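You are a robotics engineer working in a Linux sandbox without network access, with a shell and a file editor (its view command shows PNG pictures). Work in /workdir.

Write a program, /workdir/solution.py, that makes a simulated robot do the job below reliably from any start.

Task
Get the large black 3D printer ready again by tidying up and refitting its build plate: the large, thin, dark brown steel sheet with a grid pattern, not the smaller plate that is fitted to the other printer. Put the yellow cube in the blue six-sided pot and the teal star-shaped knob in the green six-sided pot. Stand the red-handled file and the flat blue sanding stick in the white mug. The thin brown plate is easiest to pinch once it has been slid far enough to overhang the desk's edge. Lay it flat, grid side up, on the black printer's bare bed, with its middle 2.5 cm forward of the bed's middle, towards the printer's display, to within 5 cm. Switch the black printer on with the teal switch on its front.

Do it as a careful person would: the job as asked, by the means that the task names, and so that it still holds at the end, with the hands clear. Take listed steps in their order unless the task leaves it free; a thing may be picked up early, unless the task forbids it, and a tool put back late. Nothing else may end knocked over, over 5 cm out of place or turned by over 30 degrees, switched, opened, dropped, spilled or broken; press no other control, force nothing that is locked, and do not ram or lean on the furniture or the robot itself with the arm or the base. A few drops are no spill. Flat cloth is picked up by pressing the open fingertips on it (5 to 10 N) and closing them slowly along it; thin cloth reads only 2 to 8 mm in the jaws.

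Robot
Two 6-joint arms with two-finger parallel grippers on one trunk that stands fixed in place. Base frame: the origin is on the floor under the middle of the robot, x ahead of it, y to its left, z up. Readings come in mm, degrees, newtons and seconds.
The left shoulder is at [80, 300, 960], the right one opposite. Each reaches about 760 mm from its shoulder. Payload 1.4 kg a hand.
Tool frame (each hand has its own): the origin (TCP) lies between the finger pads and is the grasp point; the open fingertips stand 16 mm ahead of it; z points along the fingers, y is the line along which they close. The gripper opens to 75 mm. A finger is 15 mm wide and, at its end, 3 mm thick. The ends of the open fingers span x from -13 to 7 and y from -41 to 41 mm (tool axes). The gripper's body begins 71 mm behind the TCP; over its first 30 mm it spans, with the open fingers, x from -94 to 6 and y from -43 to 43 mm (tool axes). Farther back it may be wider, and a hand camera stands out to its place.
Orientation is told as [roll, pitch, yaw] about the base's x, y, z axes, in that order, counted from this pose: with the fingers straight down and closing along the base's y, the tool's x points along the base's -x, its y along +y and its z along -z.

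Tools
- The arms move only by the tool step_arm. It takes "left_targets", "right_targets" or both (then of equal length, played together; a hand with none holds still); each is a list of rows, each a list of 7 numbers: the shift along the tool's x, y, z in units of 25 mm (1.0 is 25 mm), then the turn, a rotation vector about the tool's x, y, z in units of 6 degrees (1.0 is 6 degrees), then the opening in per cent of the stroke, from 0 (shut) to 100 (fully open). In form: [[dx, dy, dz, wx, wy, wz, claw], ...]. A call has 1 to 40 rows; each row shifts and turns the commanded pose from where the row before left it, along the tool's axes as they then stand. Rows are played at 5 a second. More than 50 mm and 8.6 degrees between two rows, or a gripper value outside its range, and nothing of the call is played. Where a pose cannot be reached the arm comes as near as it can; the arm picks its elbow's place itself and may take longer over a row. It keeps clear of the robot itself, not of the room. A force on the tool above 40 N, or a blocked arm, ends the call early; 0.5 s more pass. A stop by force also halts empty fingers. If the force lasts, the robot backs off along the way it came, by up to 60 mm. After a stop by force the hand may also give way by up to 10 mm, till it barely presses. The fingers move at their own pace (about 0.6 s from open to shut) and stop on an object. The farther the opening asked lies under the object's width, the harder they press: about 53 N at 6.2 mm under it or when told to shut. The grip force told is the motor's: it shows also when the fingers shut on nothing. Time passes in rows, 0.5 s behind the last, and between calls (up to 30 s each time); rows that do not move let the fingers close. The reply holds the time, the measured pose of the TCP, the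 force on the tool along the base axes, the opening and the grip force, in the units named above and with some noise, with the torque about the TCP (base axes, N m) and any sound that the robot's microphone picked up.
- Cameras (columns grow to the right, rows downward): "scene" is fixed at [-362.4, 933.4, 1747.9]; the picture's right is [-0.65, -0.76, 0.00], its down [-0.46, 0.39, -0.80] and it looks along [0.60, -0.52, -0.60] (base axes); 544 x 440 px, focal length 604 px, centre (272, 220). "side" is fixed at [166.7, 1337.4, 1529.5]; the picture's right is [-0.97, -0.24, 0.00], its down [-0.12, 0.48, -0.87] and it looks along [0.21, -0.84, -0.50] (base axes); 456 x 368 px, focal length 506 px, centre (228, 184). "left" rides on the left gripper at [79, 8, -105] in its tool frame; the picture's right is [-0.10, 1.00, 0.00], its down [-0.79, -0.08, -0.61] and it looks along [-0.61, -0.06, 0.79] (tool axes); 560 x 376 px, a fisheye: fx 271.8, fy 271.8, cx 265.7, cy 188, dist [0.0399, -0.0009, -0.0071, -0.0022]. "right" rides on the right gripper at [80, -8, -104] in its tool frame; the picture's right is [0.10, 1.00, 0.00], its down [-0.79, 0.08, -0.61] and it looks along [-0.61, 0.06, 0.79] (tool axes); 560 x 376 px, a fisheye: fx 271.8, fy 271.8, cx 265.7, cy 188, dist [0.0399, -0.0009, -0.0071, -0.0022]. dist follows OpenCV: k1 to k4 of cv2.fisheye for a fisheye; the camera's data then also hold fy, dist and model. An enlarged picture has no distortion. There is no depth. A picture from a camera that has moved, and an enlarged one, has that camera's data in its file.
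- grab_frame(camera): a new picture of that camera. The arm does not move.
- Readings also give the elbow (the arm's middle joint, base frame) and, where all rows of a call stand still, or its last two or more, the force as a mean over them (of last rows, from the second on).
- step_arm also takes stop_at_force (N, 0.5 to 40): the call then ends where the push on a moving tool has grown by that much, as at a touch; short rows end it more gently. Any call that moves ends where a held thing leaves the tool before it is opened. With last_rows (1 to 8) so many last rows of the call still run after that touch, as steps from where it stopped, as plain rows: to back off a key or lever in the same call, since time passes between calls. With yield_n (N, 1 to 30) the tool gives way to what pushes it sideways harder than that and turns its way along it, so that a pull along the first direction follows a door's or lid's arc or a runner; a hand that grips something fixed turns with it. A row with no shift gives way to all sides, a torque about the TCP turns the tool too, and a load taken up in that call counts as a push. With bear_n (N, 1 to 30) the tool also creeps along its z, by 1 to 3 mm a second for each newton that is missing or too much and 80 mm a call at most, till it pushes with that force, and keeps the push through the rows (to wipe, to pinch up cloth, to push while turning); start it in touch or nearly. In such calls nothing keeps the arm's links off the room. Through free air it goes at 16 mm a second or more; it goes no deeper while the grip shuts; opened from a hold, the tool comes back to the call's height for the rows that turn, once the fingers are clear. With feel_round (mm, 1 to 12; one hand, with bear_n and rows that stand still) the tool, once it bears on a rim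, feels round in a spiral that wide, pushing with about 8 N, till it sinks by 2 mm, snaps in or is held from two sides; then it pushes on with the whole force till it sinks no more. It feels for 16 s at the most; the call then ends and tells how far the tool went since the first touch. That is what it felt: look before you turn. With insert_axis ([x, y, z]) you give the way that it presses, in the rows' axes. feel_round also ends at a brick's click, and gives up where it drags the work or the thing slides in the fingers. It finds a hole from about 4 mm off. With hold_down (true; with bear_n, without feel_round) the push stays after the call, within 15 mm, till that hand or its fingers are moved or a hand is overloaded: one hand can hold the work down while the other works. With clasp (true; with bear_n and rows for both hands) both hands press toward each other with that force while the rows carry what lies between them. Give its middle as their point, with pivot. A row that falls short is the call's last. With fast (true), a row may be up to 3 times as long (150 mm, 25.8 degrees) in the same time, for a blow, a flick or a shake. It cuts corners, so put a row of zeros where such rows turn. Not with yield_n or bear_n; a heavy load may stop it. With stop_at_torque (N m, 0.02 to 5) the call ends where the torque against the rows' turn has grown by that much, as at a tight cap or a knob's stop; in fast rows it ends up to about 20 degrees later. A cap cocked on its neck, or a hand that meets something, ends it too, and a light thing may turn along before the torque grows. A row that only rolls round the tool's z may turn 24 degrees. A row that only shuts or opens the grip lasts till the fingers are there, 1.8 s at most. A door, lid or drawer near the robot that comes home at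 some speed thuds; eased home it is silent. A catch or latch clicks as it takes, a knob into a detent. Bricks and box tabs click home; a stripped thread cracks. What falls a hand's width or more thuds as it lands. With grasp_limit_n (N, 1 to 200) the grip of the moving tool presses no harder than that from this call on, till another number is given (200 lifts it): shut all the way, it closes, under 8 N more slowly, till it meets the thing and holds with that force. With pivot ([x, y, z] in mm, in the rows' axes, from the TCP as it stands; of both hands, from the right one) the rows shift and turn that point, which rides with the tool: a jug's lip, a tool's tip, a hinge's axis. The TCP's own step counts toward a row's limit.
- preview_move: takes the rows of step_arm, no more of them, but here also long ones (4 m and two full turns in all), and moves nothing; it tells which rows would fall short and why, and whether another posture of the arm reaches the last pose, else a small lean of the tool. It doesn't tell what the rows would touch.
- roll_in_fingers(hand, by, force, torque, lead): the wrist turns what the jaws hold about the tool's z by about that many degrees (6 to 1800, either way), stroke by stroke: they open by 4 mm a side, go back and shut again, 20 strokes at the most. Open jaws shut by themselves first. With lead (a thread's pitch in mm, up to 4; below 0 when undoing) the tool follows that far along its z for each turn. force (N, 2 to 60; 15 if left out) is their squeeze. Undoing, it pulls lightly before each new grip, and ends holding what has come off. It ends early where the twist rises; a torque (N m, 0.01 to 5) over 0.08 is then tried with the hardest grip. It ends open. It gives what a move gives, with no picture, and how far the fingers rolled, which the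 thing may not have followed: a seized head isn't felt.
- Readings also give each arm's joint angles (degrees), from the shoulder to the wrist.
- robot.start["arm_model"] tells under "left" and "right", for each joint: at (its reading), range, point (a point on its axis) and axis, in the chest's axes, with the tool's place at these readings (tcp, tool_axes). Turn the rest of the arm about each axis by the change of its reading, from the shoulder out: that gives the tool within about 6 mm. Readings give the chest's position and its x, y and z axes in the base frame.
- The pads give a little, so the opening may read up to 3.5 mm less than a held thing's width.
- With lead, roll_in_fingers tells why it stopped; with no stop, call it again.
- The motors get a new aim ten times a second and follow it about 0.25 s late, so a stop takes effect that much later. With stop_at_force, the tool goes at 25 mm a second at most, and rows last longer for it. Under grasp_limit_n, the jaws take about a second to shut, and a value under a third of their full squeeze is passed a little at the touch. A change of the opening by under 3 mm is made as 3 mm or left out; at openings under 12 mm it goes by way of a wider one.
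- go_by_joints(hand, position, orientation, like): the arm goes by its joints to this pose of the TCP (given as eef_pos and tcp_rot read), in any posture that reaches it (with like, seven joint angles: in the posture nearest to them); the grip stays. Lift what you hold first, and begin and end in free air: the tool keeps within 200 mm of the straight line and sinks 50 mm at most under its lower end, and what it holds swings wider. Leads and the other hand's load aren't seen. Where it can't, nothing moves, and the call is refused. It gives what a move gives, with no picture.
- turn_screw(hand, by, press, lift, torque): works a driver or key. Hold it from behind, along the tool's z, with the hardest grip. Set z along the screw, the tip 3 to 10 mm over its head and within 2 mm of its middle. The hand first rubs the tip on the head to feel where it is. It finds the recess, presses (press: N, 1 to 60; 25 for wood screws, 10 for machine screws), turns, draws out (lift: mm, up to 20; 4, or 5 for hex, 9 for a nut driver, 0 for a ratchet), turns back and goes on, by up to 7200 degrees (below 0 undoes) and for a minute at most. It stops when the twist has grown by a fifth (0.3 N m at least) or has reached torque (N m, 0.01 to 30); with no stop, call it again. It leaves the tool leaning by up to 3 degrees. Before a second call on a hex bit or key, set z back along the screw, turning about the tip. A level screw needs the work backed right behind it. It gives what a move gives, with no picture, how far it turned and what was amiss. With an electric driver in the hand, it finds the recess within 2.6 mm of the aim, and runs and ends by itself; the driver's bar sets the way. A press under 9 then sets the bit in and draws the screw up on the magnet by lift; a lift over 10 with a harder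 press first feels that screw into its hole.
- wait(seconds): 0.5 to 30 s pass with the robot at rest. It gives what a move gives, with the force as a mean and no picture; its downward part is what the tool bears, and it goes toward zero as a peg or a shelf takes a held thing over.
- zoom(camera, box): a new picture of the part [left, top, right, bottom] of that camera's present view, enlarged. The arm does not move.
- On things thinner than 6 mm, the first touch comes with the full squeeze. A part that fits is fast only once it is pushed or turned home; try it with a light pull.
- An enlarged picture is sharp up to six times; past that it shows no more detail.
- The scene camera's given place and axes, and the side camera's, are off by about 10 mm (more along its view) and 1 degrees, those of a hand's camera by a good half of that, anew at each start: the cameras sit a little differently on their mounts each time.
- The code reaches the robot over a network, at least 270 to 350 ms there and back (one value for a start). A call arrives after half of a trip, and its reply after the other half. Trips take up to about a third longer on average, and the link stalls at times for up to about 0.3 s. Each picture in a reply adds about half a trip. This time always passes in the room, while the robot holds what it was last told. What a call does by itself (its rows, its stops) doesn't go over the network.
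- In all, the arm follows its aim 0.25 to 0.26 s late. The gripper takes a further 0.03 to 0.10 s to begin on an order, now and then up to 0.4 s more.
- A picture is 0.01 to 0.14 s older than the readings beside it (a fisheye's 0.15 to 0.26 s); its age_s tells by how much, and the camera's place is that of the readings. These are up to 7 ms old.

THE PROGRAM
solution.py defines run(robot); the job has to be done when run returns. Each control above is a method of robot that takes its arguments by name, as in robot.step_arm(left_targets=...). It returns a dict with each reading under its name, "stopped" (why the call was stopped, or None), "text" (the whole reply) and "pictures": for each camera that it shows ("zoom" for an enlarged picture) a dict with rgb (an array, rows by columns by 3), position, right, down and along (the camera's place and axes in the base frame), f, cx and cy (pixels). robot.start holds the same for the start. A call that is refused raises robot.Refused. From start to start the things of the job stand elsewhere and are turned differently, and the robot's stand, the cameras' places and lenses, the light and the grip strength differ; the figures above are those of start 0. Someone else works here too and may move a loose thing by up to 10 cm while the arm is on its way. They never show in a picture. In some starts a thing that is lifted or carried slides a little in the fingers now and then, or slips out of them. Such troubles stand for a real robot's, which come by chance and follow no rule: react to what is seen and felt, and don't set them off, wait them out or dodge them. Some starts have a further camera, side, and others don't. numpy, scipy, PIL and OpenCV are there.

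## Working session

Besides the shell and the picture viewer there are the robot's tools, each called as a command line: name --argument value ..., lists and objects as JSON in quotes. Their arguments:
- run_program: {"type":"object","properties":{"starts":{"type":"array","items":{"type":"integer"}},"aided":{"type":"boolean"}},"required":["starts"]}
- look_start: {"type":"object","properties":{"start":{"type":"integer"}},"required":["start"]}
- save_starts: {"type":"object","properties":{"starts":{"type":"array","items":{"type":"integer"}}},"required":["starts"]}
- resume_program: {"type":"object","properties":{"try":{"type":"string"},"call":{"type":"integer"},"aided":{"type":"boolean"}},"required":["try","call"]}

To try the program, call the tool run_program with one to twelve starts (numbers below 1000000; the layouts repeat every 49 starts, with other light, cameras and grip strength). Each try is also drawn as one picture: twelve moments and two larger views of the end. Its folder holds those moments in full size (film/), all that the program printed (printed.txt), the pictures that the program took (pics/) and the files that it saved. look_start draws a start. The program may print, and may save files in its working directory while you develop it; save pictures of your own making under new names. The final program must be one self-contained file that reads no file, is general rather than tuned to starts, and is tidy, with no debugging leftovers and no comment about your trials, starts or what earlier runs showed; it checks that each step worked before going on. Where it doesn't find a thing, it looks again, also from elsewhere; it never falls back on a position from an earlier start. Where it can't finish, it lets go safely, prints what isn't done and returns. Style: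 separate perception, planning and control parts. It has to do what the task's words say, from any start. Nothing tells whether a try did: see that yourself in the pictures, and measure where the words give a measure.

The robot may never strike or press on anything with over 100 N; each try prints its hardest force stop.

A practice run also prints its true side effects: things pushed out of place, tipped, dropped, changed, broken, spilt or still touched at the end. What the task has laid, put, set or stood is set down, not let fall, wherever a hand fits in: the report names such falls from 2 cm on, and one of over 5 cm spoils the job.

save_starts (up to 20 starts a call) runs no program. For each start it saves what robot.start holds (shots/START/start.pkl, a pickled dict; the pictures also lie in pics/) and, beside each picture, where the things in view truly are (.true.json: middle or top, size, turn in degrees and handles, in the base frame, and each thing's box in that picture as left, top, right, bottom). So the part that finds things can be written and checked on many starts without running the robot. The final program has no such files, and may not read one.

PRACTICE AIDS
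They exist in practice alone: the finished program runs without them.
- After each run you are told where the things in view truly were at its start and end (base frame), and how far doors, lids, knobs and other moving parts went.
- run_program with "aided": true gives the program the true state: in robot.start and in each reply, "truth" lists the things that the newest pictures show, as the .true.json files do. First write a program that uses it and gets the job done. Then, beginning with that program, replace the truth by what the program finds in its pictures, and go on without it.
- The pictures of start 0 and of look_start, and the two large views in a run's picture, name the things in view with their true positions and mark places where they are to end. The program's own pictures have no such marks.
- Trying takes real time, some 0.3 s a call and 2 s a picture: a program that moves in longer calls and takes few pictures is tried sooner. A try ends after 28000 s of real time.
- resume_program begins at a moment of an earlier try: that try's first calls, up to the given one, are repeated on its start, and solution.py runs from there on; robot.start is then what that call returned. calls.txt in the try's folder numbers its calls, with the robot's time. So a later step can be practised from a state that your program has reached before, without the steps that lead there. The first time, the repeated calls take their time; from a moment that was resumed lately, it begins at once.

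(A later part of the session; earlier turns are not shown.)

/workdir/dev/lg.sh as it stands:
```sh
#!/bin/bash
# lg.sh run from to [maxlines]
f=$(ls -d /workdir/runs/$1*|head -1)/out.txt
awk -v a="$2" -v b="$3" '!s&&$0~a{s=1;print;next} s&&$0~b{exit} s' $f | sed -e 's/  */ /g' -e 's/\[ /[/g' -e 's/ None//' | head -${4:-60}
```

View /workdir/v/a.png

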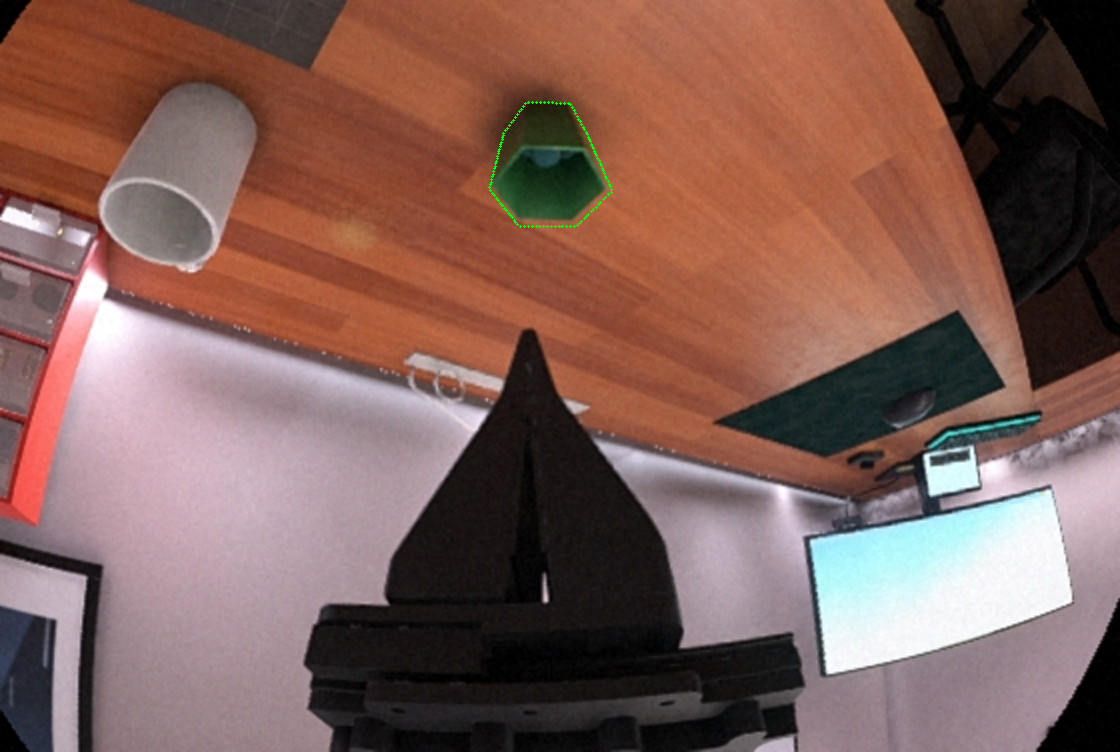

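run_program --starts '[200,201,202,203,204,205,206,207,208,209]' --aided true

```text
start 200: the program ran to its end; ended at 307 s after 162 calls; force stops 0; side effects: none; picture: runs/020_start200/film.png
truly, at the start (base frame, mm): test cube middle [605.0, 205.0, 754.0], turned -90.0 degrees; printed plant pot middle [478.0, 446.0, 768.0], turned 81.0 degrees; printed star knob middle [605.0, 135.0, 753.0], turned -90.0 degrees; printed plant pot middle [594.0, 432.0, 768.0], turned -177.0 degrees; hand file middle [485.0, 150.0, 747.0], turned -90.0 degrees; mug middle [715.0, 459.0, 787.0], turned -77.0 degrees; sanding stick middle [540.0, 155.0, 745.0], turned -90.0 degrees; build plate middle [538.0, 125.0, 746.0], turned -90.0 degrees; portal printer bed compartment top [778.0, -240.0, 885.0], turned -90.0 degrees; portal printer power switch middle [505.0, -108.0, 794.0], slid to 0.0 (shut 0.0, open 14.0); portal printer print button middle [511.0, -295.0, 796.0], slid to -0.0 (shut 0.0, open 3.0); portal printer heat button middle [511.0, -335.0, 796.0], slid to -0.0 (shut 0.0, open 3.0); portal printer level button middle [511.0, -375.0, 796.0], slid to -0.0 (shut 0.0, open 3.0); middle desk unit top drawer middle [628.0, 282.0, 627.0], slid to 0.0 (shut 0.0, open 400.0); filament spool middle [575.0, -618.0, 858.0], turned -172.0 degrees; spool stand front roller middle [521.0, -626.0, 762.0], turned to 0.4 degrees (shut 0.0, open 360.0)
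truly, at the end (base frame, mm): test cube middle [480.0, 444.0, 756.0], turned -61.0 degrees; printed plant pot middle [478.0, 446.0, 768.0], turned 81.0 degrees; printed star knob middle [593.0, 432.0, 756.0], turned -67.0 degrees; printed plant pot middle [594.0, 432.0, 768.0], turned -177.0 degrees; hand file middle [698.0, 474.0, 814.0], turned 15.0 degrees; mug middle [715.0, 459.0, 787.0], turned -77.0 degrees; sanding stick middle [696.0, 489.0, 816.0], turned 29.0 degrees; build plate middle [746.0, -238.0, 891.0], turned -90.0 degrees; portal printer bed compartment top [778.0, -240.0, 885.0], turned -90.0 degrees; filament spool middle [575.0, -618.0, 858.0], turned -172.0 degrees; spool stand front roller middle [521.0, -626.0, 762.0], turned to 0.4 degrees (shut 0.0, open 360.0); portal printer level button middle [511.0, -375.0, 796.0], slid to -0.0 (shut 0.0, open 3.0); portal printer heat button middle [511.0, -335.0, 796.0], slid to -0.0 (shut 0.0, open 3.0); portal printer print button middle [511.0, -295.0, 796.0], slid to -0.0 (shut 0.0, open 3.0); spool stand middle [575.0, -618.0, 760.0], turned -82.0 degrees
truly, parts that move: portal printer power switch slides from 0 (shut) to 14 (open) mm: 0 at the start, 0 to 14 on the way, 14 at the end; portal printer print button slides from 0 (shut) to 3 (open) mm: -0 at the start, -0 to -0 on the way, -0 at the end; portal printer heat button slides from 0 (shut) to 3 (open) mm: -0 at the start, -0 to -0 on the way, -0 at the end; portal printer level button slides from 0 (shut) to 3 (open) mm: -0 at the start, -0 to -0 on the way, -0 at the end; middle desk unit top drawer slides from 0 (shut) to 400 (open) mm: 0 at the start, 0 to 0 on the way, 0 at the end; spool stand front roller turns from 0 (shut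) to 360 (open) degrees: 0.4 at the start, 0.4 to 0.4 on the way, 0.4 at the end; portal printer print head slides from -135 (shut) to 135 (open) mm: 130 at the start, 130 to 130 on the way, 130 at the end; portal printer gantry slides from 0 (shut) to 250 (open) mm: 250 at the start, 250 to 250 on the way, 250 at the end
All done.
time 306.7

start 201: the program ran to its end; ended at 281 s after 153 calls; force stops 0; side effects: none; picture: runs/020_start201/film.png
truly, at the start (base frame, mm): test cube middle [555.0, 351.0, 754.0], turned -90.0 degrees; printed plant pot middle [436.0, 563.0, 768.0], turned 44.0 degrees; printed star knob middle [555.0, 281.0, 753.0], turned -90.0 degrees; printed plant pot middle [551.0, 481.0, 768.0], turned -156.0 degrees; hand file middle [435.0, 296.0, 747.0], turned -90.0 degrees; mug middle [711.0, 385.0, 787.0], turned 41.0 degrees; sanding stick middle [490.0, 301.0, 745.0], turned -90.0 degrees; build plate middle [488.0, 271.0, 746.0], turned -90.0 degrees; portal printer bed compartment top [728.0, -290.0, 885.0], turned -90.0 degrees; portal printer power switch middle [455.0, -158.0, 794.0], slid to 0.0 (shut 0.0, open 14.0); portal printer print button middle [461.0, -345.0, 796.0], slid to -0.0 (shut 0.0, open 3.0); portal printer heat button middle [461.0, -385.0, 796.0], slid to -0.0 (shut 0.0, open 3.0); portal printer level button middle [461.0, -425.0, 796.0], slid to -0.0 (shut 0.0, open 3.0); portal printer bed middle [740.0, -290.0, 875.0], slid to -70.0 (shut -70.0, open 90.0); desk light power switch middle [371.0, 893.0, 694.0], slid to 14.0 (shut 0.0, open 14.0); filament spool middle [525.0, -668.0, 858.0], turned -172.0 degrees
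truly, at the end (base frame, mm): test cube middle [435.0, 561.0, 756.0], turned -51.0 degrees; printed plant pot middle [435.0, 562.0, 768.0], turned 43.0 degrees; printed star knob middle [552.0, 481.0, 756.0], turned -71.0 degrees; printed plant pot middle [551.0, 480.0, 768.0], turned -156.0 degrees; hand file middle [683.0, 369.0, 817.0], turned 31.0 degrees; mug middle [711.0, 385.0, 787.0], turned 41.0 degrees; sanding stick middle [707.0, 358.0, 817.0], turned 60.0 degrees; build plate middle [701.0, -296.0, 893.0], turned -90.0 degrees; portal printer bed compartment top [728.0, -290.0, 885.0], turned -90.0 degrees; portal printer level button middle [461.0, -425.0, 796.0], slid to -0.0 (shut 0.0, open 3.0); filament spool middle [525.0, -668.0, 858.0], turned -172.0 degrees; portal printer heat button middle [461.0, -385.0, 796.0], slid to -0.0 (shut 0.0, open 3.0); spool stand front roller middle [471.0, -676.0, 762.0], turned to 0.4 degrees (shut 0.0, open 360.0); portal printer print button middle [461.0, -345.0, 796.0], slid to -0.0 (shut 0.0, open 3.0); spool stand middle [525.0, -668.0, 760.0], turned -82.0 degrees
truly, parts that move: portal printer power switch slides from 0 (shut) to 14 (open) mm: 0 at the start, 0 to 14 on the way, 14 at the end; portal printer print button slides from 0 (shut) to 3 (open) mm: -0 at the start, -0 to -0 on the way, -0 at the end; portal printer heat button slides from 0 (shut) to 3 (open) mm: -0 at the start, -0 to -0 on the way, -0 at the end; portal printer level button slides from 0 (shut) to 3 (open) mm: -0 at the start, -0 to -0 on the way, -0 at the end; portal printer bed slides from -70 (shut) to 90 (open) mm: -70 at the start, -70 to -70 on the way, -70 at the end; desk light power switch slides from 0 (shut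) to 14 (open) mm: 14 at the start, 14 to 14 on the way, 14 at the end; portal printer gantry slides from 0 (shut) to 250 (open) mm: 250 at the start, 250 to 250 on the way, 250 at the end; portal printer print head slides from -135 (shut) to 135 (open) mm: 130 at the start, 130 to 130 on the way, 130 at the end
All done.
time 280.5

start 202: the program ran to its end; ended at 275 s after 144 calls; force stops 0; side effects: none; picture: runs/020_start202/film.png
truly, at the start (base frame, mm): test cube middle [605.0, 222.0, 754.0], turned -90.0 degrees; printed plant pot middle [480.0, 347.0, 768.0], turned -75.0 degrees; printed star knob middle [605.0, 152.0, 753.0], turned -90.0 degrees; printed plant pot middle [548.0, 472.0, 768.0], turned 130.0 degrees; hand file middle [485.0, 167.0, 747.0], turned -90.0 degrees; mug middle [727.0, 446.0, 787.0], turned 7.0 degrees; sanding stick middle [540.0, 172.0, 745.0], turned -90.0 degrees; build plate middle [538.0, 142.0, 746.0], turned -90.0 degrees; portal printer bed compartment top [778.0, -340.0, 885.0], turned -90.0 degrees; portal printer power switch middle [505.0, -208.0, 794.0], slid to 0.0 (shut 0.0, open 14.0); portal printer print button middle [511.0, -395.0, 796.0], slid to -0.0 (shut 0.0, open 3.0); portal printer heat button middle [511.0, -435.0, 796.0], slid to -0.0 (shut 0.0, open 3.0); portal printer level button middle [511.0, -475.0, 796.0], slid to -0.0 (shut 0.0, open 3.0); middle desk unit top drawer middle [628.0, 182.0, 627.0], slid to 0.0 (shut 0.0, open 400.0); portal printer bed middle [790.0, -340.0, 875.0], slid to -70.0 (shut -70.0, open 90.0); left desk unit top drawer middle [628.0, 550.0, 627.0], slid to 0.0 (shut 0.0, open 400.0)
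truly, at the end (base frame, mm): test cube middle [485.0, 348.0, 756.0], turned -84.0 degrees; printed plant pot middle [484.0, 349.0, 768.0], turned -76.0 degrees; printed star knob middle [548.0, 473.0, 756.0], turned -60.0 degrees; printed plant pot middle [548.0, 472.0, 768.0], turned 130.0 degrees; hand file middle [704.0, 432.0, 814.0], turned 65.0 degrees; mug middle [727.0, 446.0, 787.0], turned 7.0 degrees; sanding stick middle [695.0, 451.0, 817.0], turned 39.0 degrees; build plate middle [745.0, -345.0, 893.0], turned -90.0 degrees; portal printer bed compartment top [778.0, -340.0, 885.0], turned -90.0 degrees; portal printer power switch middle [505.0, -222.0, 794.0], slid to 14.0 (shut 0.0, open 14.0); portal printer level button middle [511.0, -475.0, 796.0], slid to -0.0 (shut 0.0, open 3.0); portal printer heat button middle [511.0, -435.0, 796.0], slid to -0.0 (shut 0.0, open 3.0); portal printer print button middle [511.0, -395.0, 796.0], slid to -0.0 (shut 0.0, open 3.0); filament spool middle [575.0, -718.0, 858.0], turned -172.0 degrees; spool stand front roller middle [521.0, -726.0, 762.0], turned to 0.4 degrees (shut 0.0, open 360.0); spool stand middle [575.0, -718.0, 760.0], turned -82.0 degrees
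truly, parts that move: portal printer power switch slides from 0 (shut) to 14 (open) mm: 0 at the start, 0 to 14 on the way, 14 at the end; portal printer print button slides from 0 (shut) to 3 (open) mm: -0 at the start, -0 to -0 on the way, -0 at the end; portal printer heat button slides from 0 (shut) to 3 (open) mm: -0 at the start, -0 to -0 on the way, -0 at the end; portal printer level button slides from 0 (shut) to 3 (open) mm: -0 at the start, -0 to -0 on the way, -0 at the end; middle desk unit top drawer slides from 0 (shut) to 400 (open) mm: 0 at the start, 0 to 0 on the way, 0 at the end; portal printer bed slides from -70 (shut) to 90 (open) mm: -70 at the start, -70 to -70 on the way, -70 at the end; left desk unit top drawer slides from 0 (shut) to 400 (open) mm: 0 at the start, 0 to 0 on the way, 0 at the end; portal printer gantry slides from 0 (shut) to 250 (open) mm: 250 at the start, 250 to 250 on the way, 250 at the end
All done.
time 274.1

start 203: the program ran to its end; ended at 311 s after 167 calls; force stops 0; side effects: none; picture: runs/020_start203/film.png
truly, at the start (base frame, mm): test cube middle [555.0, 336.0, 754.0], turned -90.0 degrees; printed plant pot middle [398.0, 598.0, 768.0], turned -114.0 degrees; printed star knob middle [555.0, 266.0, 753.0], turned -90.0 degrees; printed plant pot middle [561.0, 478.0, 768.0], turned 92.0 degrees; hand file middle [435.0, 281.0, 747.0], turned -90.0 degrees; mug middle [744.0, 442.0, 787.0], turned 23.0 degrees; sanding stick middle [490.0, 286.0, 745.0], turned -90.0 degrees; build plate middle [488.0, 256.0, 746.0], turned -90.0 degrees; portal printer bed compartment top [728.0, -340.0, 885.0], turned -90.0 degrees; portal printer power switch middle [455.0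, -208.0, 794.0], slid to 0.0 (shut 0.0, open 14.0); portal printer print button middle [461.0, -395.0, 796.0], slid to -0.0 (shut 0.0, open 3.0); portal printer heat button middle [461.0, -435.0, 796.0], slid to -0.0 (shut 0.0, open 3.0); portal printer level button middle [461.0, -475.0, 796.0], slid to -0.0 (shut 0.0, open 3.0); desk light power switch middle [371.0, 843.0, 694.0], slid to 14.0 (shut 0.0, open 14.0); portal printer bed middle [740.0, -340.0, 875.0], slid to -70.0 (shut -70.0, open 90.0); portal printer gantry middle [668.0, -357.0, 1195.0], slid to 250.0 (shut 0.0, open 250.0)
truly, at the end (base frame, mm): test cube middle [397.0, 598.0, 756.0], turned -50.0 degrees; printed plant pot middle [398.0, 599.0, 768.0], turned -114.0 degrees; printed star knob middle [562.0, 478.0, 756.0], turned -67.0 degrees; printed plant pot middle [561.0, 478.0, 768.0], turned 92.0 degrees; hand file middle [715.0, 427.0, 815.0], turned 45.0 degrees; mug middle [744.0, 442.0, 787.0], turned 23.0 degrees; sanding stick middle [726.0, 419.0, 816.0], turned -172.0 degrees; build plate middle [696.0, -342.0, 891.0], turned -90.0 degrees; portal printer bed compartment top [728.0, -340.0, 885.0], turned -90.0 degrees; portal printer power switch middle [455.0, -222.0, 794.0], slid to 14.0 (shut 0.0, open 14.0); portal printer level button middle [461.0, -475.0, 796.0], slid to -0.0 (shut 0.0, open 3.0); portal printer heat button middle [461.0, -435.0, 796.0], slid to -0.0 (shut 0.0, open 3.0); portal printer print button middle [461.0, -395.0, 796.0], slid to -0.0 (shut 0.0, open 3.0); filament spool middle [525.0, -718.0, 858.0], turned -172.0 degrees; spool stand middle [525.0, -718.0, 760.0], turned -82.0 degrees
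truly, parts that move: portal printer power switch slides from 0 (shut) to 14 (open) mm: 0 at the start, 0 to 14 on the way, 14 at the end; portal printer print button slides from 0 (shut) to 3 (open) mm: -0 at the start, -0 to -0 on the way, -0 at the end; portal printer heat button slides from 0 (shut) to 3 (open) mm: -0 at the start, -0 to -0 on the way, -0 at the end; portal printer level button slides from 0 (shut) to 3 (open) mm: -0 at the start, -0 to -0 on the way, -0 at the end; desk light power switch slides from 0 (shut) to 14 (open) mm: 14 at the start, 14 to 14 on the way, 14 at the end; portal printer bed slides from -70 (shut) to 90 (open) mm: -70 at the start, -70 to -70 on the way, -70 at the end; portal printer gantry slides from 0 (shut) to 250 (open) mm: 250 at the start, 250 to 250 on the way, 250 at the end; portal printer print head slides from -135 (shut) to 135 (open) mm: 130 at the start, 130 to 130 on the way, 130 at the end
Trouble: the fingers missed the file.
All done.
time 310.6

start 204: the program ran to its end; ended at 293 s after 146 calls; force stops 0; side effects: none; picture: runs/020_start204/film.png
truly, at the start (base frame, mm): test cube middle [555.0, 312.0, 754.0], turned -90.0 degrees; printed plant pot middle [511.0, 469.0, 768.0], turned -107.0 degrees; printed star knob middle [555.0, 242.0, 753.0], turned -90.0 degrees; printed plant pot middle [457.0, 575.0, 768.0], turned 50.0 degrees; hand file middle [435.0, 257.0, 747.0], turned -90.0 degrees; mug middle [761.0, 406.0, 787.0], turned 33.0 degrees; sanding stick middle [490.0, 262.0, 745.0], turned -90.0 degrees; build plate middle [488.0, 232.0, 746.0], turned -90.0 degrees; portal printer bed compartment top [728.0, -290.0, 885.0], turned -90.0 degrees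; portal printer power switch middle [455.0, -158.0, 794.0], slid to 0.0 (shut 0.0, open 14.0); portal printer print button middle [461.0, -345.0, 796.0], slid to -0.0 (shut 0.0, open 3.0); portal printer heat button middle [461.0, -385.0, 796.0], slid to -0.0 (shut 0.0, open 3.0); portal printer level button middle [461.0, -425.0, 796.0], slid to -0.0 (shut 0.0, open 3.0); portal printer bed middle [740.0, -290.0, 875.0], slid to -70.0 (shut -70.0, open 90.0); desk light power switch middle [371.0, 893.0, 694.0], slid to 14.0 (shut 0.0, open 14.0); filament spool middle [525.0, -668.0, 858.0], turned -172.0 degrees
truly, at the end (base frame, mm): test cube middle [510.0, 467.0, 756.0], turned -68.0 degrees; printed plant pot middle [511.0, 469.0, 768.0], turned -106.0 degrees; printed star knob middle [457.0, 574.0, 756.0], turned -51.0 degrees; printed plant pot middle [457.0, 574.0, 768.0], turned 50.0 degrees; hand file middle [748.0, 382.0, 814.0], turned 89.0 degrees; mug middle [761.0, 406.0, 787.0], turned 33.0 degrees; sanding stick middle [730.0, 396.0, 817.0], turned 32.0 degrees; build plate middle [699.0, -296.0, 893.0], turned -90.0 degrees; portal printer bed compartment top [728.0, -290.0, 885.0], turned -90.0 degrees; portal printer power switch middle [455.0, -172.0, 794.0], slid to 14.0 (shut 0.0, open 14.0); portal printer level button middle [461.0, -425.0, 796.0], slid to -0.0 (shut 0.0, open 3.0); filament spool middle [525.0, -668.0, 858.0], turned -172.0 degrees; portal printer heat button middle [461.0, -385.0, 796.0], slid to -0.0 (shut 0.0, open 3.0); spool stand front roller middle [471.0, -676.0, 762.0], turned to 0.4 degrees (shut 0.0, open 360.0); portal printer print button middle [461.0, -345.0, 796.0], slid to -0.0 (shut 0.0, open 3.0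); spool stand middle [525.0, -668.0, 760.0], turned -82.0 degrees
truly, parts that move: portal printer power switch slides from 0 (shut) to 14 (open) mm: 0 at the start, 0 to 14 on the way, 14 at the end; portal printer print button slides from 0 (shut) to 3 (open) mm: -0 at the start, -0 to -0 on the way, -0 at the end; portal printer heat button slides from 0 (shut) to 3 (open) mm: -0 at the start, -0 to -0 on the way, -0 at the end; portal printer level button slides from 0 (shut) to 3 (open) mm: -0 at the start, -0 to -0 on the way, -0 at the end; portal printer bed slides from -70 (shut) to 90 (open) mm: -70 at the start, -70 to -70 on the way, -70 at the end; desk light power switch slides from 0 (shut) to 14 (open) mm: 14 at the start, 14 to 14 on the way, 14 at the end; portal printer gantry slides from 0 (shut) to 250 (open) mm: 250 at the start, 250 to 250 on the way, 250 at the end; portal printer print head slides from -135 (shut) to 135 (open) mm: 130 at the start, 130 to 130 on the way, 130 at the end
All done.
time 291.8

start 205: the program ran to its end; ended at 311 s after 160 calls; force stops 0; side effects: none; picture: runs/020_start205/film.png
truly, at the start (base frame, mm): test cube middle [505.0, 168.0, 754.0], turned -90.0 degrees; printed plant pot middle [412.0, 432.0, 768.0], turned 130.0 degrees; printed star knob middle [505.0, 98.0, 753.0], turned -90.0 degrees; printed plant pot middle [536.0, 365.0, 768.0], turned -107.0 degrees; hand file middle [385.0, 113.0, 747.0], turned -90.0 degrees; mug middle [693.0, 357.0, 787.0], turned -71.0 degrees; sanding stick middle [440.0, 118.0, 745.0], turned -90.0 degrees; build plate middle [438.0, 88.0, 746.0], turned -90.0 degrees; portal printer bed compartment top [678.0, -290.0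, 885.0], turned -90.0 degrees; portal printer power switch middle [405.0, -158.0, 794.0], slid to 0.0 (shut 0.0, open 14.0); portal printer print button middle [411.0, -345.0, 796.0], slid to -0.0 (shut 0.0, open 3.0); portal printer heat button middle [411.0, -385.0, 796.0], slid to -0.0 (shut 0.0, open 3.0); portal printer level button middle [411.0, -425.0, 796.0], slid to -0.0 (shut 0.0, open 3.0); portal printer bed middle [690.0, -290.0, 875.0], slid to -70.0 (shut -70.0, open 90.0); middle desk unit top drawer middle [528.0, 232.0, 627.0], slid to 0.0 (shut 0.0, open 400.0); filament spool middle [475.0, -668.0, 858.0], turned -172.0 degrees
truly, at the end (base frame, mm): test cube middle [410.0, 431.0, 756.0], turned -68.0 degrees; printed plant pot middle [413.0, 431.0, 768.0], turned 129.0 degrees; printed star knob middle [535.0, 365.0, 756.0], turned -72.0 degrees; printed plant pot middle [536.0, 365.0, 768.0], turned -107.0 degrees; hand file middle [682.0, 362.0, 814.0], turned 70.0 degrees; mug middle [693.0, 357.0, 787.0], turned -71.0 degrees; sanding stick middle [673.0, 387.0, 817.0], turned 114.0 degrees; build plate middle [651.0, -292.0, 891.0], turned -90.0 degrees; portal printer bed compartment top [678.0, -290.0, 885.0], turned -90.0 degrees; portal printer level button middle [411.0, -425.0, 796.0], slid to -0.0 (shut 0.0, open 3.0); filament spool middle [475.0, -668.0, 858.0], turned -172.0 degrees; portal printer heat button middle [411.0, -385.0, 796.0], slid to -0.0 (shut 0.0, open 3.0); spool stand front roller middle [421.0, -676.0, 762.0], turned to 0.4 degrees (shut 0.0, open 360.0); portal printer print button middle [411.0, -345.0, 796.0], slid to -0.0 (shut 0.0, open 3.0); spool stand middle [475.0, -668.0, 760.0], turned -82.0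 degrees; portal printer print head middle [599.0, -420.0, 1198.0], slid to 130.0 (shut -135.0, open 135.0)
truly, parts that move: portal printer power switch slides from 0 (shut) to 14 (open) mm: 0 at the start, 0 to 14 on the way, 14 at the end; portal printer print button slides from 0 (shut) to 3 (open) mm: -0 at the start, -0 to -0 on the way, -0 at the end; portal printer heat button slides from 0 (shut) to 3 (open) mm: -0 at the start, -0 to -0 on the way, -0 at the end; portal printer level button slides from 0 (shut) to 3 (open) mm: -0 at the start, -0 to -0 on the way, -0 at the end; portal printer bed slides from -70 (shut) to 90 (open) mm: -70 at the start, -70 to -70 on the way, -70 at the end; middle desk unit top drawer slides from 0 (shut) to 400 (open) mm: 0 at the start, 0 to 0 on the way, 0 at the end; portal printer gantry slides from 0 (shut) to 250 (open) mm: 250 at the start, 250 to 250 on the way, 250 at the end; portal printer print head slides from -135 (shut) to 135 (open) mm: 130 at the start, 130 to 130 on the way, 130 at the end
Trouble: the right arm did not get there: stopped in row 6 (right hand): the held thing left the tool; the commanded pose is now the measured one.
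All done.
time 310.1

start 206: the program ran to its end; ended at 302 s after 157 calls; force stops 0; side effects: none; picture: runs/020_start206/film.png
truly, at the start (base frame, mm): test cube middle [605.0, 368.0, 754.0], turned -90.0 degrees; printed plant pot middle [538.0, 496.0, 768.0], turned 78.0 degrees; printed star knob middle [605.0, 298.0, 753.0], turned -90.0 degrees; printed plant pot middle [537.0, 613.0, 768.0], turned 43.0 degrees; hand file middle [485.0, 313.0, 747.0], turned -90.0 degrees; mug middle [739.0, 566.0, 787.0], turned -5.0 degrees; sanding stick middle [540.0, 318.0, 745.0], turned -90.0 degrees; build plate middle [538.0, 288.0, 746.0], turned -90.0 degrees; portal printer bed compartment top [778.0, -290.0, 885.0], turned -90.0 degrees; portal printer power switch middle [505.0, -158.0, 794.0], slid to 0.0 (shut 0.0, open 14.0); portal printer print button middle [511.0, -345.0, 796.0], slid to -0.0 (shut 0.0, open 3.0); portal printer heat button middle [511.0, -385.0, 796.0], slid to -0.0 (shut 0.0, open 3.0); portal printer level button middle [511.0, -425.0, 796.0], slid to -0.0 (shut 0.0, open 3.0); portal printer bed middle [790.0, -290.0, 875.0], slid to -70.0 (shut -70.0, open 90.0); desk light power switch middle [421.0, 893.0, 694.0], slid to 14.0 (shut 0.0, open 14.0); filament spool middle [575.0, -668.0, 858.0], turned -172.0 degrees
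truly, at the end (base frame, mm): test cube middle [537.0, 491.0, 756.0], turned -59.0 degrees; printed plant pot middle [538.0, 496.0, 768.0], turned 79.0 degrees; printed star knob middle [537.0, 613.0, 756.0], turned -56.0 degrees; printed plant pot middle [537.0, 613.0, 768.0], turned 42.0 degrees; hand file middle [716.0, 581.0, 815.0], turned -49.0 degrees; mug middle [739.0, 566.0, 787.0], turned -5.0 degrees; sanding stick middle [711.0, 559.0, 817.0], turned 23.0 degrees; build plate middle [744.0, -291.0, 891.0], turned -90.0 degrees; portal printer bed compartment top [778.0, -290.0, 885.0], turned -90.0 degrees; portal printer level button middle [511.0, -425.0, 796.0], slid to -0.0 (shut 0.0, open 3.0); portal printer heat button middle [511.0, -385.0, 796.0], slid to -0.0 (shut 0.0, open 3.0); filament spool middle [575.0, -668.0, 858.0], turned -172.0 degrees; spool stand front roller middle [521.0, -676.0, 762.0], turned to 0.4 degrees (shut 0.0, open 360.0); portal printer print button middle [511.0, -345.0, 796.0], slid to -0.0 (shut 0.0, open 3.0); spool stand middle [575.0, -668.0, 760.0], turned -82.0 degrees
truly, parts that move: portal printer power switch slides from 0 (shut) to 14 (open) mm: 0 at the start, 0 to 14 on the way, 14 at the end; portal printer print button slides from 0 (shut) to 3 (open) mm: -0 at the start, -0 to -0 on the way, -0 at the end; portal printer heat button slides from 0 (shut) to 3 (open) mm: -0 at the start, -0 to -0 on the way, -0 at the end; portal printer level button slides from 0 (shut) to 3 (open) mm: -0 at the start, -0 to -0 on the way, -0 at the end; portal printer bed slides from -70 (shut) to 90 (open) mm: -70 at the start, -70 to -70 on the way, -70 at the end; desk light power switch slides from 0 (shut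) to 14 (open) mm: 14 at the start, 14 to 14 on the way, 14 at the end; portal printer gantry slides from 0 (shut) to 250 (open) mm: 250 at the start, 250 to 250 on the way, 250 at the end; portal printer print head slides from -135 (shut) to 135 (open) mm: 130 at the start, 130 to 130 on the way, 130 at the end
All done.
time 301.2

start 207: the program ran to its end; ended at 286 s after 153 calls; force stops 0; side effects: none; picture: runs/020_start207/film.png
truly, at the start (base frame, mm): test cube middle [505.0, 283.0, 754.0], turned -90.0 degrees; printed plant pot middle [345.0, 474.0, 768.0], turned 0.0 degrees; printed star knob middle [505.0, 213.0, 753.0], turned -90.0 degrees; printed plant pot middle [436.0, 453.0, 768.0], turned 7.0 degrees; hand file middle [385.0, 228.0, 747.0], turned -90.0 degrees; mug middle [671.0, 507.0, 787.0], turned 4.0 degrees; sanding stick middle [440.0, 233.0, 745.0], turned -90.0 degrees; build plate middle [438.0, 203.0, 746.0], turned -90.0 degrees; portal printer bed compartment top [678.0, -290.0, 885.0], turned -90.0 degrees; portal printer power switch middle [405.0, -158.0, 794.0], slid to 0.0 (shut 0.0, open 14.0); portal printer print button middle [411.0, -345.0, 796.0], slid to -0.0 (shut 0.0, open 3.0); portal printer heat button middle [411.0, -385.0, 796.0], slid to -0.0 (shut 0.0, open 3.0); portal printer level button middle [411.0, -425.0, 796.0], slid to -0.0 (shut 0.0, open 3.0); portal printer bed middle [690.0, -290.0, 875.0], slid to -70.0 (shut -70.0, open 90.0); middle desk unit top drawer middle [528.0, 232.0, 627.0], slid to 0.0 (shut 0.0, open 400.0); filament spool middle [475.0, -668.0, 858.0], turned -172.0 degrees
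truly, at the end (base frame, mm): test cube middle [342.0, 472.0, 756.0], turned -59.0 degrees; printed plant pot middle [345.0, 474.0, 768.0], turned 0.0 degrees; printed star knob middle [436.0, 453.0, 756.0], turned -57.0 degrees; printed plant pot middle [436.0, 453.0, 768.0], turned 7.0 degrees; hand file middle [644.0, 497.0, 814.0], turned 50.0 degrees; mug middle [671.0, 507.0, 787.0], turned 4.0 degrees; sanding stick middle [644.0, 522.0, 817.0], turned 160.0 degrees; build plate middle [652.0, -287.0, 893.0], turned -89.0 degrees; portal printer bed compartment top [678.0, -290.0, 885.0], turned -90.0 degrees; portal printer level button middle [411.0, -425.0, 796.0], slid to -0.0 (shut 0.0, open 3.0); filament spool middle [475.0, -668.0, 858.0], turned -172.0 degrees; portal printer heat button middle [411.0, -385.0, 796.0], slid to -0.0 (shut 0.0, open 3.0); spool stand front roller middle [421.0, -676.0, 762.0], turned to 0.4 degrees (shut 0.0, open 360.0); portal printer print button middle [411.0, -345.0, 796.0], slid to -0.0 (shut 0.0, open 3.0); spool stand middle [475.0, -668.0, 760.0], turned -82.0 degrees; portal printer print head middle [599.0, -420.0, 1198.0], slid to 130.0 (shut -135.0, open 135.0)
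truly, parts that move: portal printer power switch slides from 0 (shut) to 14 (open) mm: 0 at the start, 0 to 12.4 on the way, 12.4 at the end; portal printer print button slides from 0 (shut) to 3 (open) mm: -0 at the start, -0 to -0 on the way, -0 at the end; portal printer heat button slides from 0 (shut) to 3 (open) mm: -0 at the start, -0 to -0 on the way, -0 at the end; portal printer level button slides from 0 (shut) to 3 (open) mm: -0 at the start, -0 to -0 on the way, -0 at the end; portal printer bed slides from -70 (shut) to 90 (open) mm: -70 at the start, -70 to -70 on the way, -70 at the end; middle desk unit top drawer slides from 0 (shut) to 400 (open) mm: 0 at the start, 0 to 0 on the way, 0 at the end; portal printer gantry slides from 0 (shut) to 250 (open) mm: 250 at the start, 250 to 250 on the way, 250 at the end; portal printer print head slides from -135 (shut) to 135 (open) mm: 130 at the start, 130 to 130 on the way, 130 at the end
Trouble: the right arm did not get there: it fell short.
All done.
time 285.4

start 208: the program ran to its end; ended at 317 s after 156 calls; force stops 0; side effects: none; picture: runs/020_start208/film.png
truly, at the start (base frame, mm): test cube middle [586.0, 110.0, 754.0], turned -90.0 degrees; printed plant pot middle [413.0, 360.0, 768.0], turned -18.0 degrees; printed star knob middle [586.0, 40.0, 753.0], turned -90.0 degrees; printed plant pot middle [563.0, 280.0, 768.0], turned -128.0 degrees; hand file middle [466.0, 55.0, 747.0], turned -90.0 degrees; mug middle [798.0, 212.0, 787.0], turned -156.0 degrees; sanding stick middle [521.0, 60.0, 745.0], turned -90.0 degrees; build plate middle [519.0, 30.0, 746.0], turned -90.0 degrees; portal printer bed compartment top [728.0, -390.0, 885.0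], turned -90.0 degrees; portal printer power switch middle [455.0, -258.0, 794.0], slid to 0.0 (shut 0.0, open 14.0); portal printer print button middle [461.0, -445.0, 796.0], slid to -0.0 (shut 0.0, open 3.0); portal printer heat button middle [461.0, -485.0, 796.0], slid to -0.0 (shut 0.0, open 3.0); portal printer level button middle [461.0, -525.0, 796.0], slid to -0.0 (shut 0.0, open 3.0); portal printer bed middle [740.0, -390.0, 875.0], slid to -70.0 (shut -70.0, open 90.0); middle desk unit top drawer middle [578.0, 132.0, 627.0], slid to 0.0 (shut 0.0, open 400.0); left desk unit top drawer middle [578.0, 500.0, 627.0], slid to 0.0 (shut 0.0, open 400.0)
truly, at the end (base frame, mm): test cube middle [414.0, 359.0, 756.0], turned -83.0 degrees; printed plant pot middle [412.0, 359.0, 768.0], turned -18.0 degrees; printed star knob middle [563.0, 279.0, 756.0], turned -71.0 degrees; printed plant pot middle [563.0, 280.0, 768.0], turned -128.0 degrees; hand file middle [803.0, 213.0, 814.0], turned 25.0 degrees; mug middle [799.0, 211.0, 787.0], turned -155.0 degrees; sanding stick middle [812.0, 204.0, 815.0], turned -11.0 degrees; build plate middle [691.0, -391.0, 891.0], turned -90.0 degrees; portal printer bed compartment top [728.0, -390.0, 885.0], turned -90.0 degrees; portal printer power switch middle [455.0, -272.0, 794.0], slid to 14.0 (shut 0.0, open 14.0); portal printer level button middle [461.0, -525.0, 796.0], slid to -0.0 (shut 0.0, open 3.0); portal printer heat button middle [461.0, -485.0, 796.0], slid to -0.0 (shut 0.0, open 3.0); portal printer print button middle [461.0, -445.0, 796.0], slid to -0.0 (shut 0.0, open 3.0); filament spool middle [525.0, -768.0, 858.0], turned -172.0 degrees; spool stand middle [525.0, -768.0, 760.0],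 turned -82.0 degrees; portal printer print head middle [649.0, -520.0, 1198.0], slid to 130.0 (shut -135.0, open 135.0)
truly, parts that move: portal printer power switch slides from 0 (shut) to 14 (open) mm: 0 at the start, 0 to 14 on the way, 14 at the end; portal printer print button slides from 0 (shut) to 3 (open) mm: -0 at the start, -0 to -0 on the way, -0 at the end; portal printer heat button slides from 0 (shut) to 3 (open) mm: -0 at the start, -0 to -0 on the way, -0 at the end; portal printer level button slides from 0 (shut) to 3 (open) mm: -0 at the start, -0 to -0 on the way, -0 at the end; portal printer bed slides from -70 (shut) to 90 (open) mm: -70 at the start, -70 to -70 on the way, -70 at the end; middle desk unit top drawer slides from 0 (shut) to 400 (open) mm: 0 at the start, 0 to 0 on the way, 0 at the end; left desk unit top drawer slides from 0 (shut) to 400 (open) mm: 0 at the start, 0 to 0 on the way, 0 at the end; portal printer gantry slides from 0 (shut) to 250 (open) mm: 250 at the start, 250 to 250 on the way, 250 at the end
All done.
time 316.1

start 209: the program ran to its end; ended at 272 s after 144 calls; force stops 0; side effects: none; picture: runs/020_start209/film.png
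truly, at the start (base frame, mm): test cube middle [555.0, 175.0, 754.0], turned -90.0 degrees; printed plant pot middle [410.0, 340.0, 768.0], turned 142.0 degrees; printed star knob middle [555.0, 105.0, 753.0], turned -90.0 degrees; printed plant pot middle [596.0, 342.0, 768.0], turned 172.0 degrees; hand file middle [435.0, 120.0, 747.0], turned -90.0 degrees; mug middle [749.0, 291.0, 787.0], turned 112.0 degrees; sanding stick middle [490.0, 125.0, 745.0], turned -90.0 degrees; build plate middle [488.0, 95.0, 746.0], turned -90.0 degrees; portal printer bed compartment top [728.0, -290.0, 885.0], turned -90.0 degrees; portal printer power switch middle [455.0, -158.0, 794.0], slid to 0.0 (shut 0.0, open 14.0); portal printer print button middle [461.0, -345.0, 796.0], slid to -0.0 (shut 0.0, open 3.0); portal printer heat button middle [461.0, -385.0, 796.0], slid to -0.0 (shut 0.0, open 3.0); portal printer level button middle [461.0, -425.0, 796.0], slid to -0.0 (shut 0.0, open 3.0); middle desk unit top drawer middle [578.0, 232.0, 627.0], slid to 0.0 (shut 0.0, open 400.0); portal printer bed middle [740.0, -290.0, 875.0], slid to -70.0 (shut -70.0, open 90.0); filament spool middle [525.0, -668.0, 858.0], turned -172.0 degrees
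truly, at the end (base frame, mm): test cube middle [407.0, 339.0, 756.0], turned -93.0 degrees; printed plant pot middle [410.0, 340.0, 768.0], turned 142.0 degrees; printed star knob middle [594.0, 342.0, 756.0], turned -67.0 degrees; printed plant pot middle [596.0, 342.0, 768.0], turned 173.0 degrees; hand file middle [741.0, 270.0, 815.0], turned 35.0 degrees; mug middle [749.0, 291.0, 787.0], turned 112.0 degrees; sanding stick middle [743.0, 291.0, 817.0], turned -179.0 degrees; build plate middle [704.0, -292.0, 891.0], turned -90.0 degrees; portal printer bed compartment top [728.0, -290.0, 885.0], turned -90.0 degrees; portal printer power switch middle [455.0, -172.0, 794.0], slid to 14.0 (shut 0.0, open 14.0); portal printer level button middle [461.0, -425.0, 796.0], slid to -0.0 (shut 0.0, open 3.0); filament spool middle [525.0, -668.0, 858.0], turned -172.0 degrees; portal printer heat button middle [461.0, -385.0, 796.0], slid to -0.0 (shut 0.0, open 3.0); spool stand front roller middle [471.0, -676.0, 762.0], turned to 0.4 degrees (shut 0.0, open 360.0); portal printer print button middle [461.0, -345.0, 796.0], slid to -0.0 (shut 0.0, open 3.0); spool stand middle [525.0, -668.0, 760.0], turned -82.0 degrees
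truly, parts that move: portal printer power switch slides from 0 (shut) to 14 (open) mm: 0 at the start, 0 to 14 on the way, 14 at the end; portal printer print button slides from 0 (shut) to 3 (open) mm: -0 at the start, -0 to -0 on the way, -0 at the end; portal printer heat button slides from 0 (shut) to 3 (open) mm: -0 at the start, -0 to -0 on the way, -0 at the end; portal printer level button slides from 0 (shut) to 3 (open) mm: -0 at the start, -0 to -0 on the way, -0 at the end; middle desk unit top drawer slides from 0 (shut) to 400 (open) mm: 0 at the start, 0 to 0 on the way, 0 at the end; portal printer bed slides from -70 (shut) to 90 (open) mm: -70 at the start, -70 to -70 on the way, -70 at the end; portal printer gantry slides from 0 (shut) to 250 (open) mm: 250 at the start, 250 to 250 on the way, 250 at the end; portal printer print head slides from -135 (shut) to 135 (open) mm: 130 at the start, 130 to 130 on the way, 130 at the end
All done.
time 271.8
```

```bash
cd /workdir && python3 dev/sm.py 020; dev/lg.sh 020_start207 "on bed" "zzz" 40 | cut -c1-200 | head -30
```

```text
020_start200 306.7
    61.5 pick yellow cube: test cube [605, 203, 754] -90 0 [741, 766]
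    79.3 pick teal knob: printed star knob [600, 189, 753] -88 0 [741, 765]
    79.3 pick teal knob: printed star knob [596, 223, 753] -91 0 [741, 765]
020_start201 280.5
    89.3 pick teal knob: printed star knob [555, 279, 753] -91 1 [741, 766]
    119.1 slip stand_in_mug file d[6. 3. 5.] tilt-1
    122.8 slip stand_in_mug file d[ 4. -2.  6.] tilt+0
020_start202 274.1
    57.1 pick yellow cube: test cube [606, 220, 754] -90 0 [741, 766]
    137.8 pick sanding stick: test cube [485, 348, 756] -84 0 [744, 769]
020_start203 310.6
    59.4 pick yellow cube: test cube [555, 334, 754] -91 1 [741, 767]
    103.7 pick file: hand file [434, 208, 747] -90 0 [741, 753]
    107.9 ! the fingers missed the file
    115.1 inside False
    129.4 pick file: hand file [437, 207, 747] -90 0 [741, 753]
    136.2 slip stand_in_mug file d[-3.  6. -1.] tilt+0
020_start204 291.8
    88.6 pick teal knob: printed star knob [555, 239, 753] -91 0 [741, 765]
    159.2 pick sanding stick: sanding stick [489, 265, 745] -90 0 [741, 748]
    165.5 slip stand_in_mug sanding stick d[-5. -6. -3.] tilt+0
    169.3 slip stand_in_mug sanding stick d[ 6. -0. -1.] tilt+1
020_start205 310.1
    60.6 pick yellow cube: test cube [505, 165, 754] -91 1 [741, 767]
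    79.0 pick teal knob: printed star knob [498, 157, 753] -102 0 [741, 765]
    155.3 pick sanding stick: sanding stick [442, 114, 745] -90 0 [741, 749]
    237.4 STOP stopped in row 6 (right hand): the held thing left the tool; the commanded pose is now the measured one
    237.4 ! the right arm did not get there: stopped in row 6 (right hand): the held thing left the tool; the commanded 
020_start206 301.2
    65.7 pick yellow cube: test cube [605, 366, 754] -90 0 [741, 766]
    166.0 slip stand_in_mug sanding stick d[-2. -7. -4.] tilt-1
020_start207 285.4
    61.2 pick yellow cube: test cube [505, 281, 754] -91 0 [741, 766]
    109.9 pick file: hand file [387, 228, 747] -90 0 [741, 754]
    253.4 TEXT right hand out of reach, approached as far as the arm can: row 1 (row 1: the arm can't take that pose fro
    256.7 TEXT right hand out of reach, approached as far as the arm can: row 1 (row 1: joint 4 at its end (1 is at the 
    256.7 ! the right arm did not get there: it fell short
020_start208 316.1
    63.0 pick yellow cube: test cube [586, 107, 754] -90 1 [741, 767]
    115.4 pick file: hand file [469, 54, 747] -90 1 [741, 753]
    163.9 pick sanding stick: sanding stick [521, 58, 745] -90 1 [741, 748]
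020_start209 271.8
    57.4 pick yellow cube: test cube [556, 172, 754] -90 0 [742, 767]
    142.6 pick sanding stick: sanding stick [492, 123, 745] -90 0 [741, 748]
    142.6 pick sanding stick: build plate [490, 93, 746] -90 0 [740, 752]
    144.8 pick sanding stick: sanding stick [492, 121, 745] -90 0 [741, 748]
    151.3 slip stand_in_mug sanding stick d[-4.  9. -3.] tilt+0
 263.2 #139 on bed [662.2 -292.1 886.7] (array([658.4, -287.3, 887.4]), 0.14851389677107282)
 263.2 #139 switch_on
 266.0 #140 tr r [354 -213 917] F [4 1 1] w 0.0 q [15 2 118 40 0 -1]
 266.0 #141 look 32 plate False [422. 75.2 0.8]
 266.0 #141 find black printer 1.00 [404.7 -157.4 738.4] -0
 266.0 #141 travel -0.5784316793421047
 268.7 #142 tr r [373 -140 821] F [-2 -4 2] w 0.0 q [32 14 136 -1 -21 24]
 268.7 #143 look 33 plate False [422. 75.2 0.8]
 268.7 #143 find black printer 1.00 [411.6 -155.2 735.9] -1
 274.6 #147 settle 3 [0.6 0.5 1.9] [0.9 0.8 0.3]
 274.6 #147 st r [400 -139 797] F [-3 0 1] w 0.0 err [1. 0.9 0.6] 0.4
 277.2 #148 TRUTH portal printer power switch [405.0, -170.0, 794.0] None None 12.3
 277.2 #148 st r [400 -162 800] F [2 3 -2] w 0.0 err [1.4 7.3 3.3] 1.7
 279.4 #149 TRUTH portal printer power switch [405.0, -170.0, 794.0] None None 12.4
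 279.4 #149 st r [382 -156 823] F [3 1 -1] w 0.0 err [1. 2. 3.4] 0.6
 281.7 #150 tr r [360 -212 916] F [-1 1 -3] w 0.0 q [15 4 117 40 0 0]
 281.7 #151 look 34 plate False [422. 75.2 0.8]
 281.7 #151 find black printer 0.92 [405.6 -158.6 738.2] -0
 281.7 #151 travel 11.63549596344544
 285.4 #152 tr r [249 -538 1001] F [-2 3 -2] w 0.0 q [-47 14 84 79 -1 2]
 285.4 #153 [('portal printer power switch', 12.4), ('portal printer print button', -0.0), ('portal printer heat button', -0.0), ('portal printer level button', -0.0), ('portal printer bed', -70.0), (
 285.4 #153 end
```

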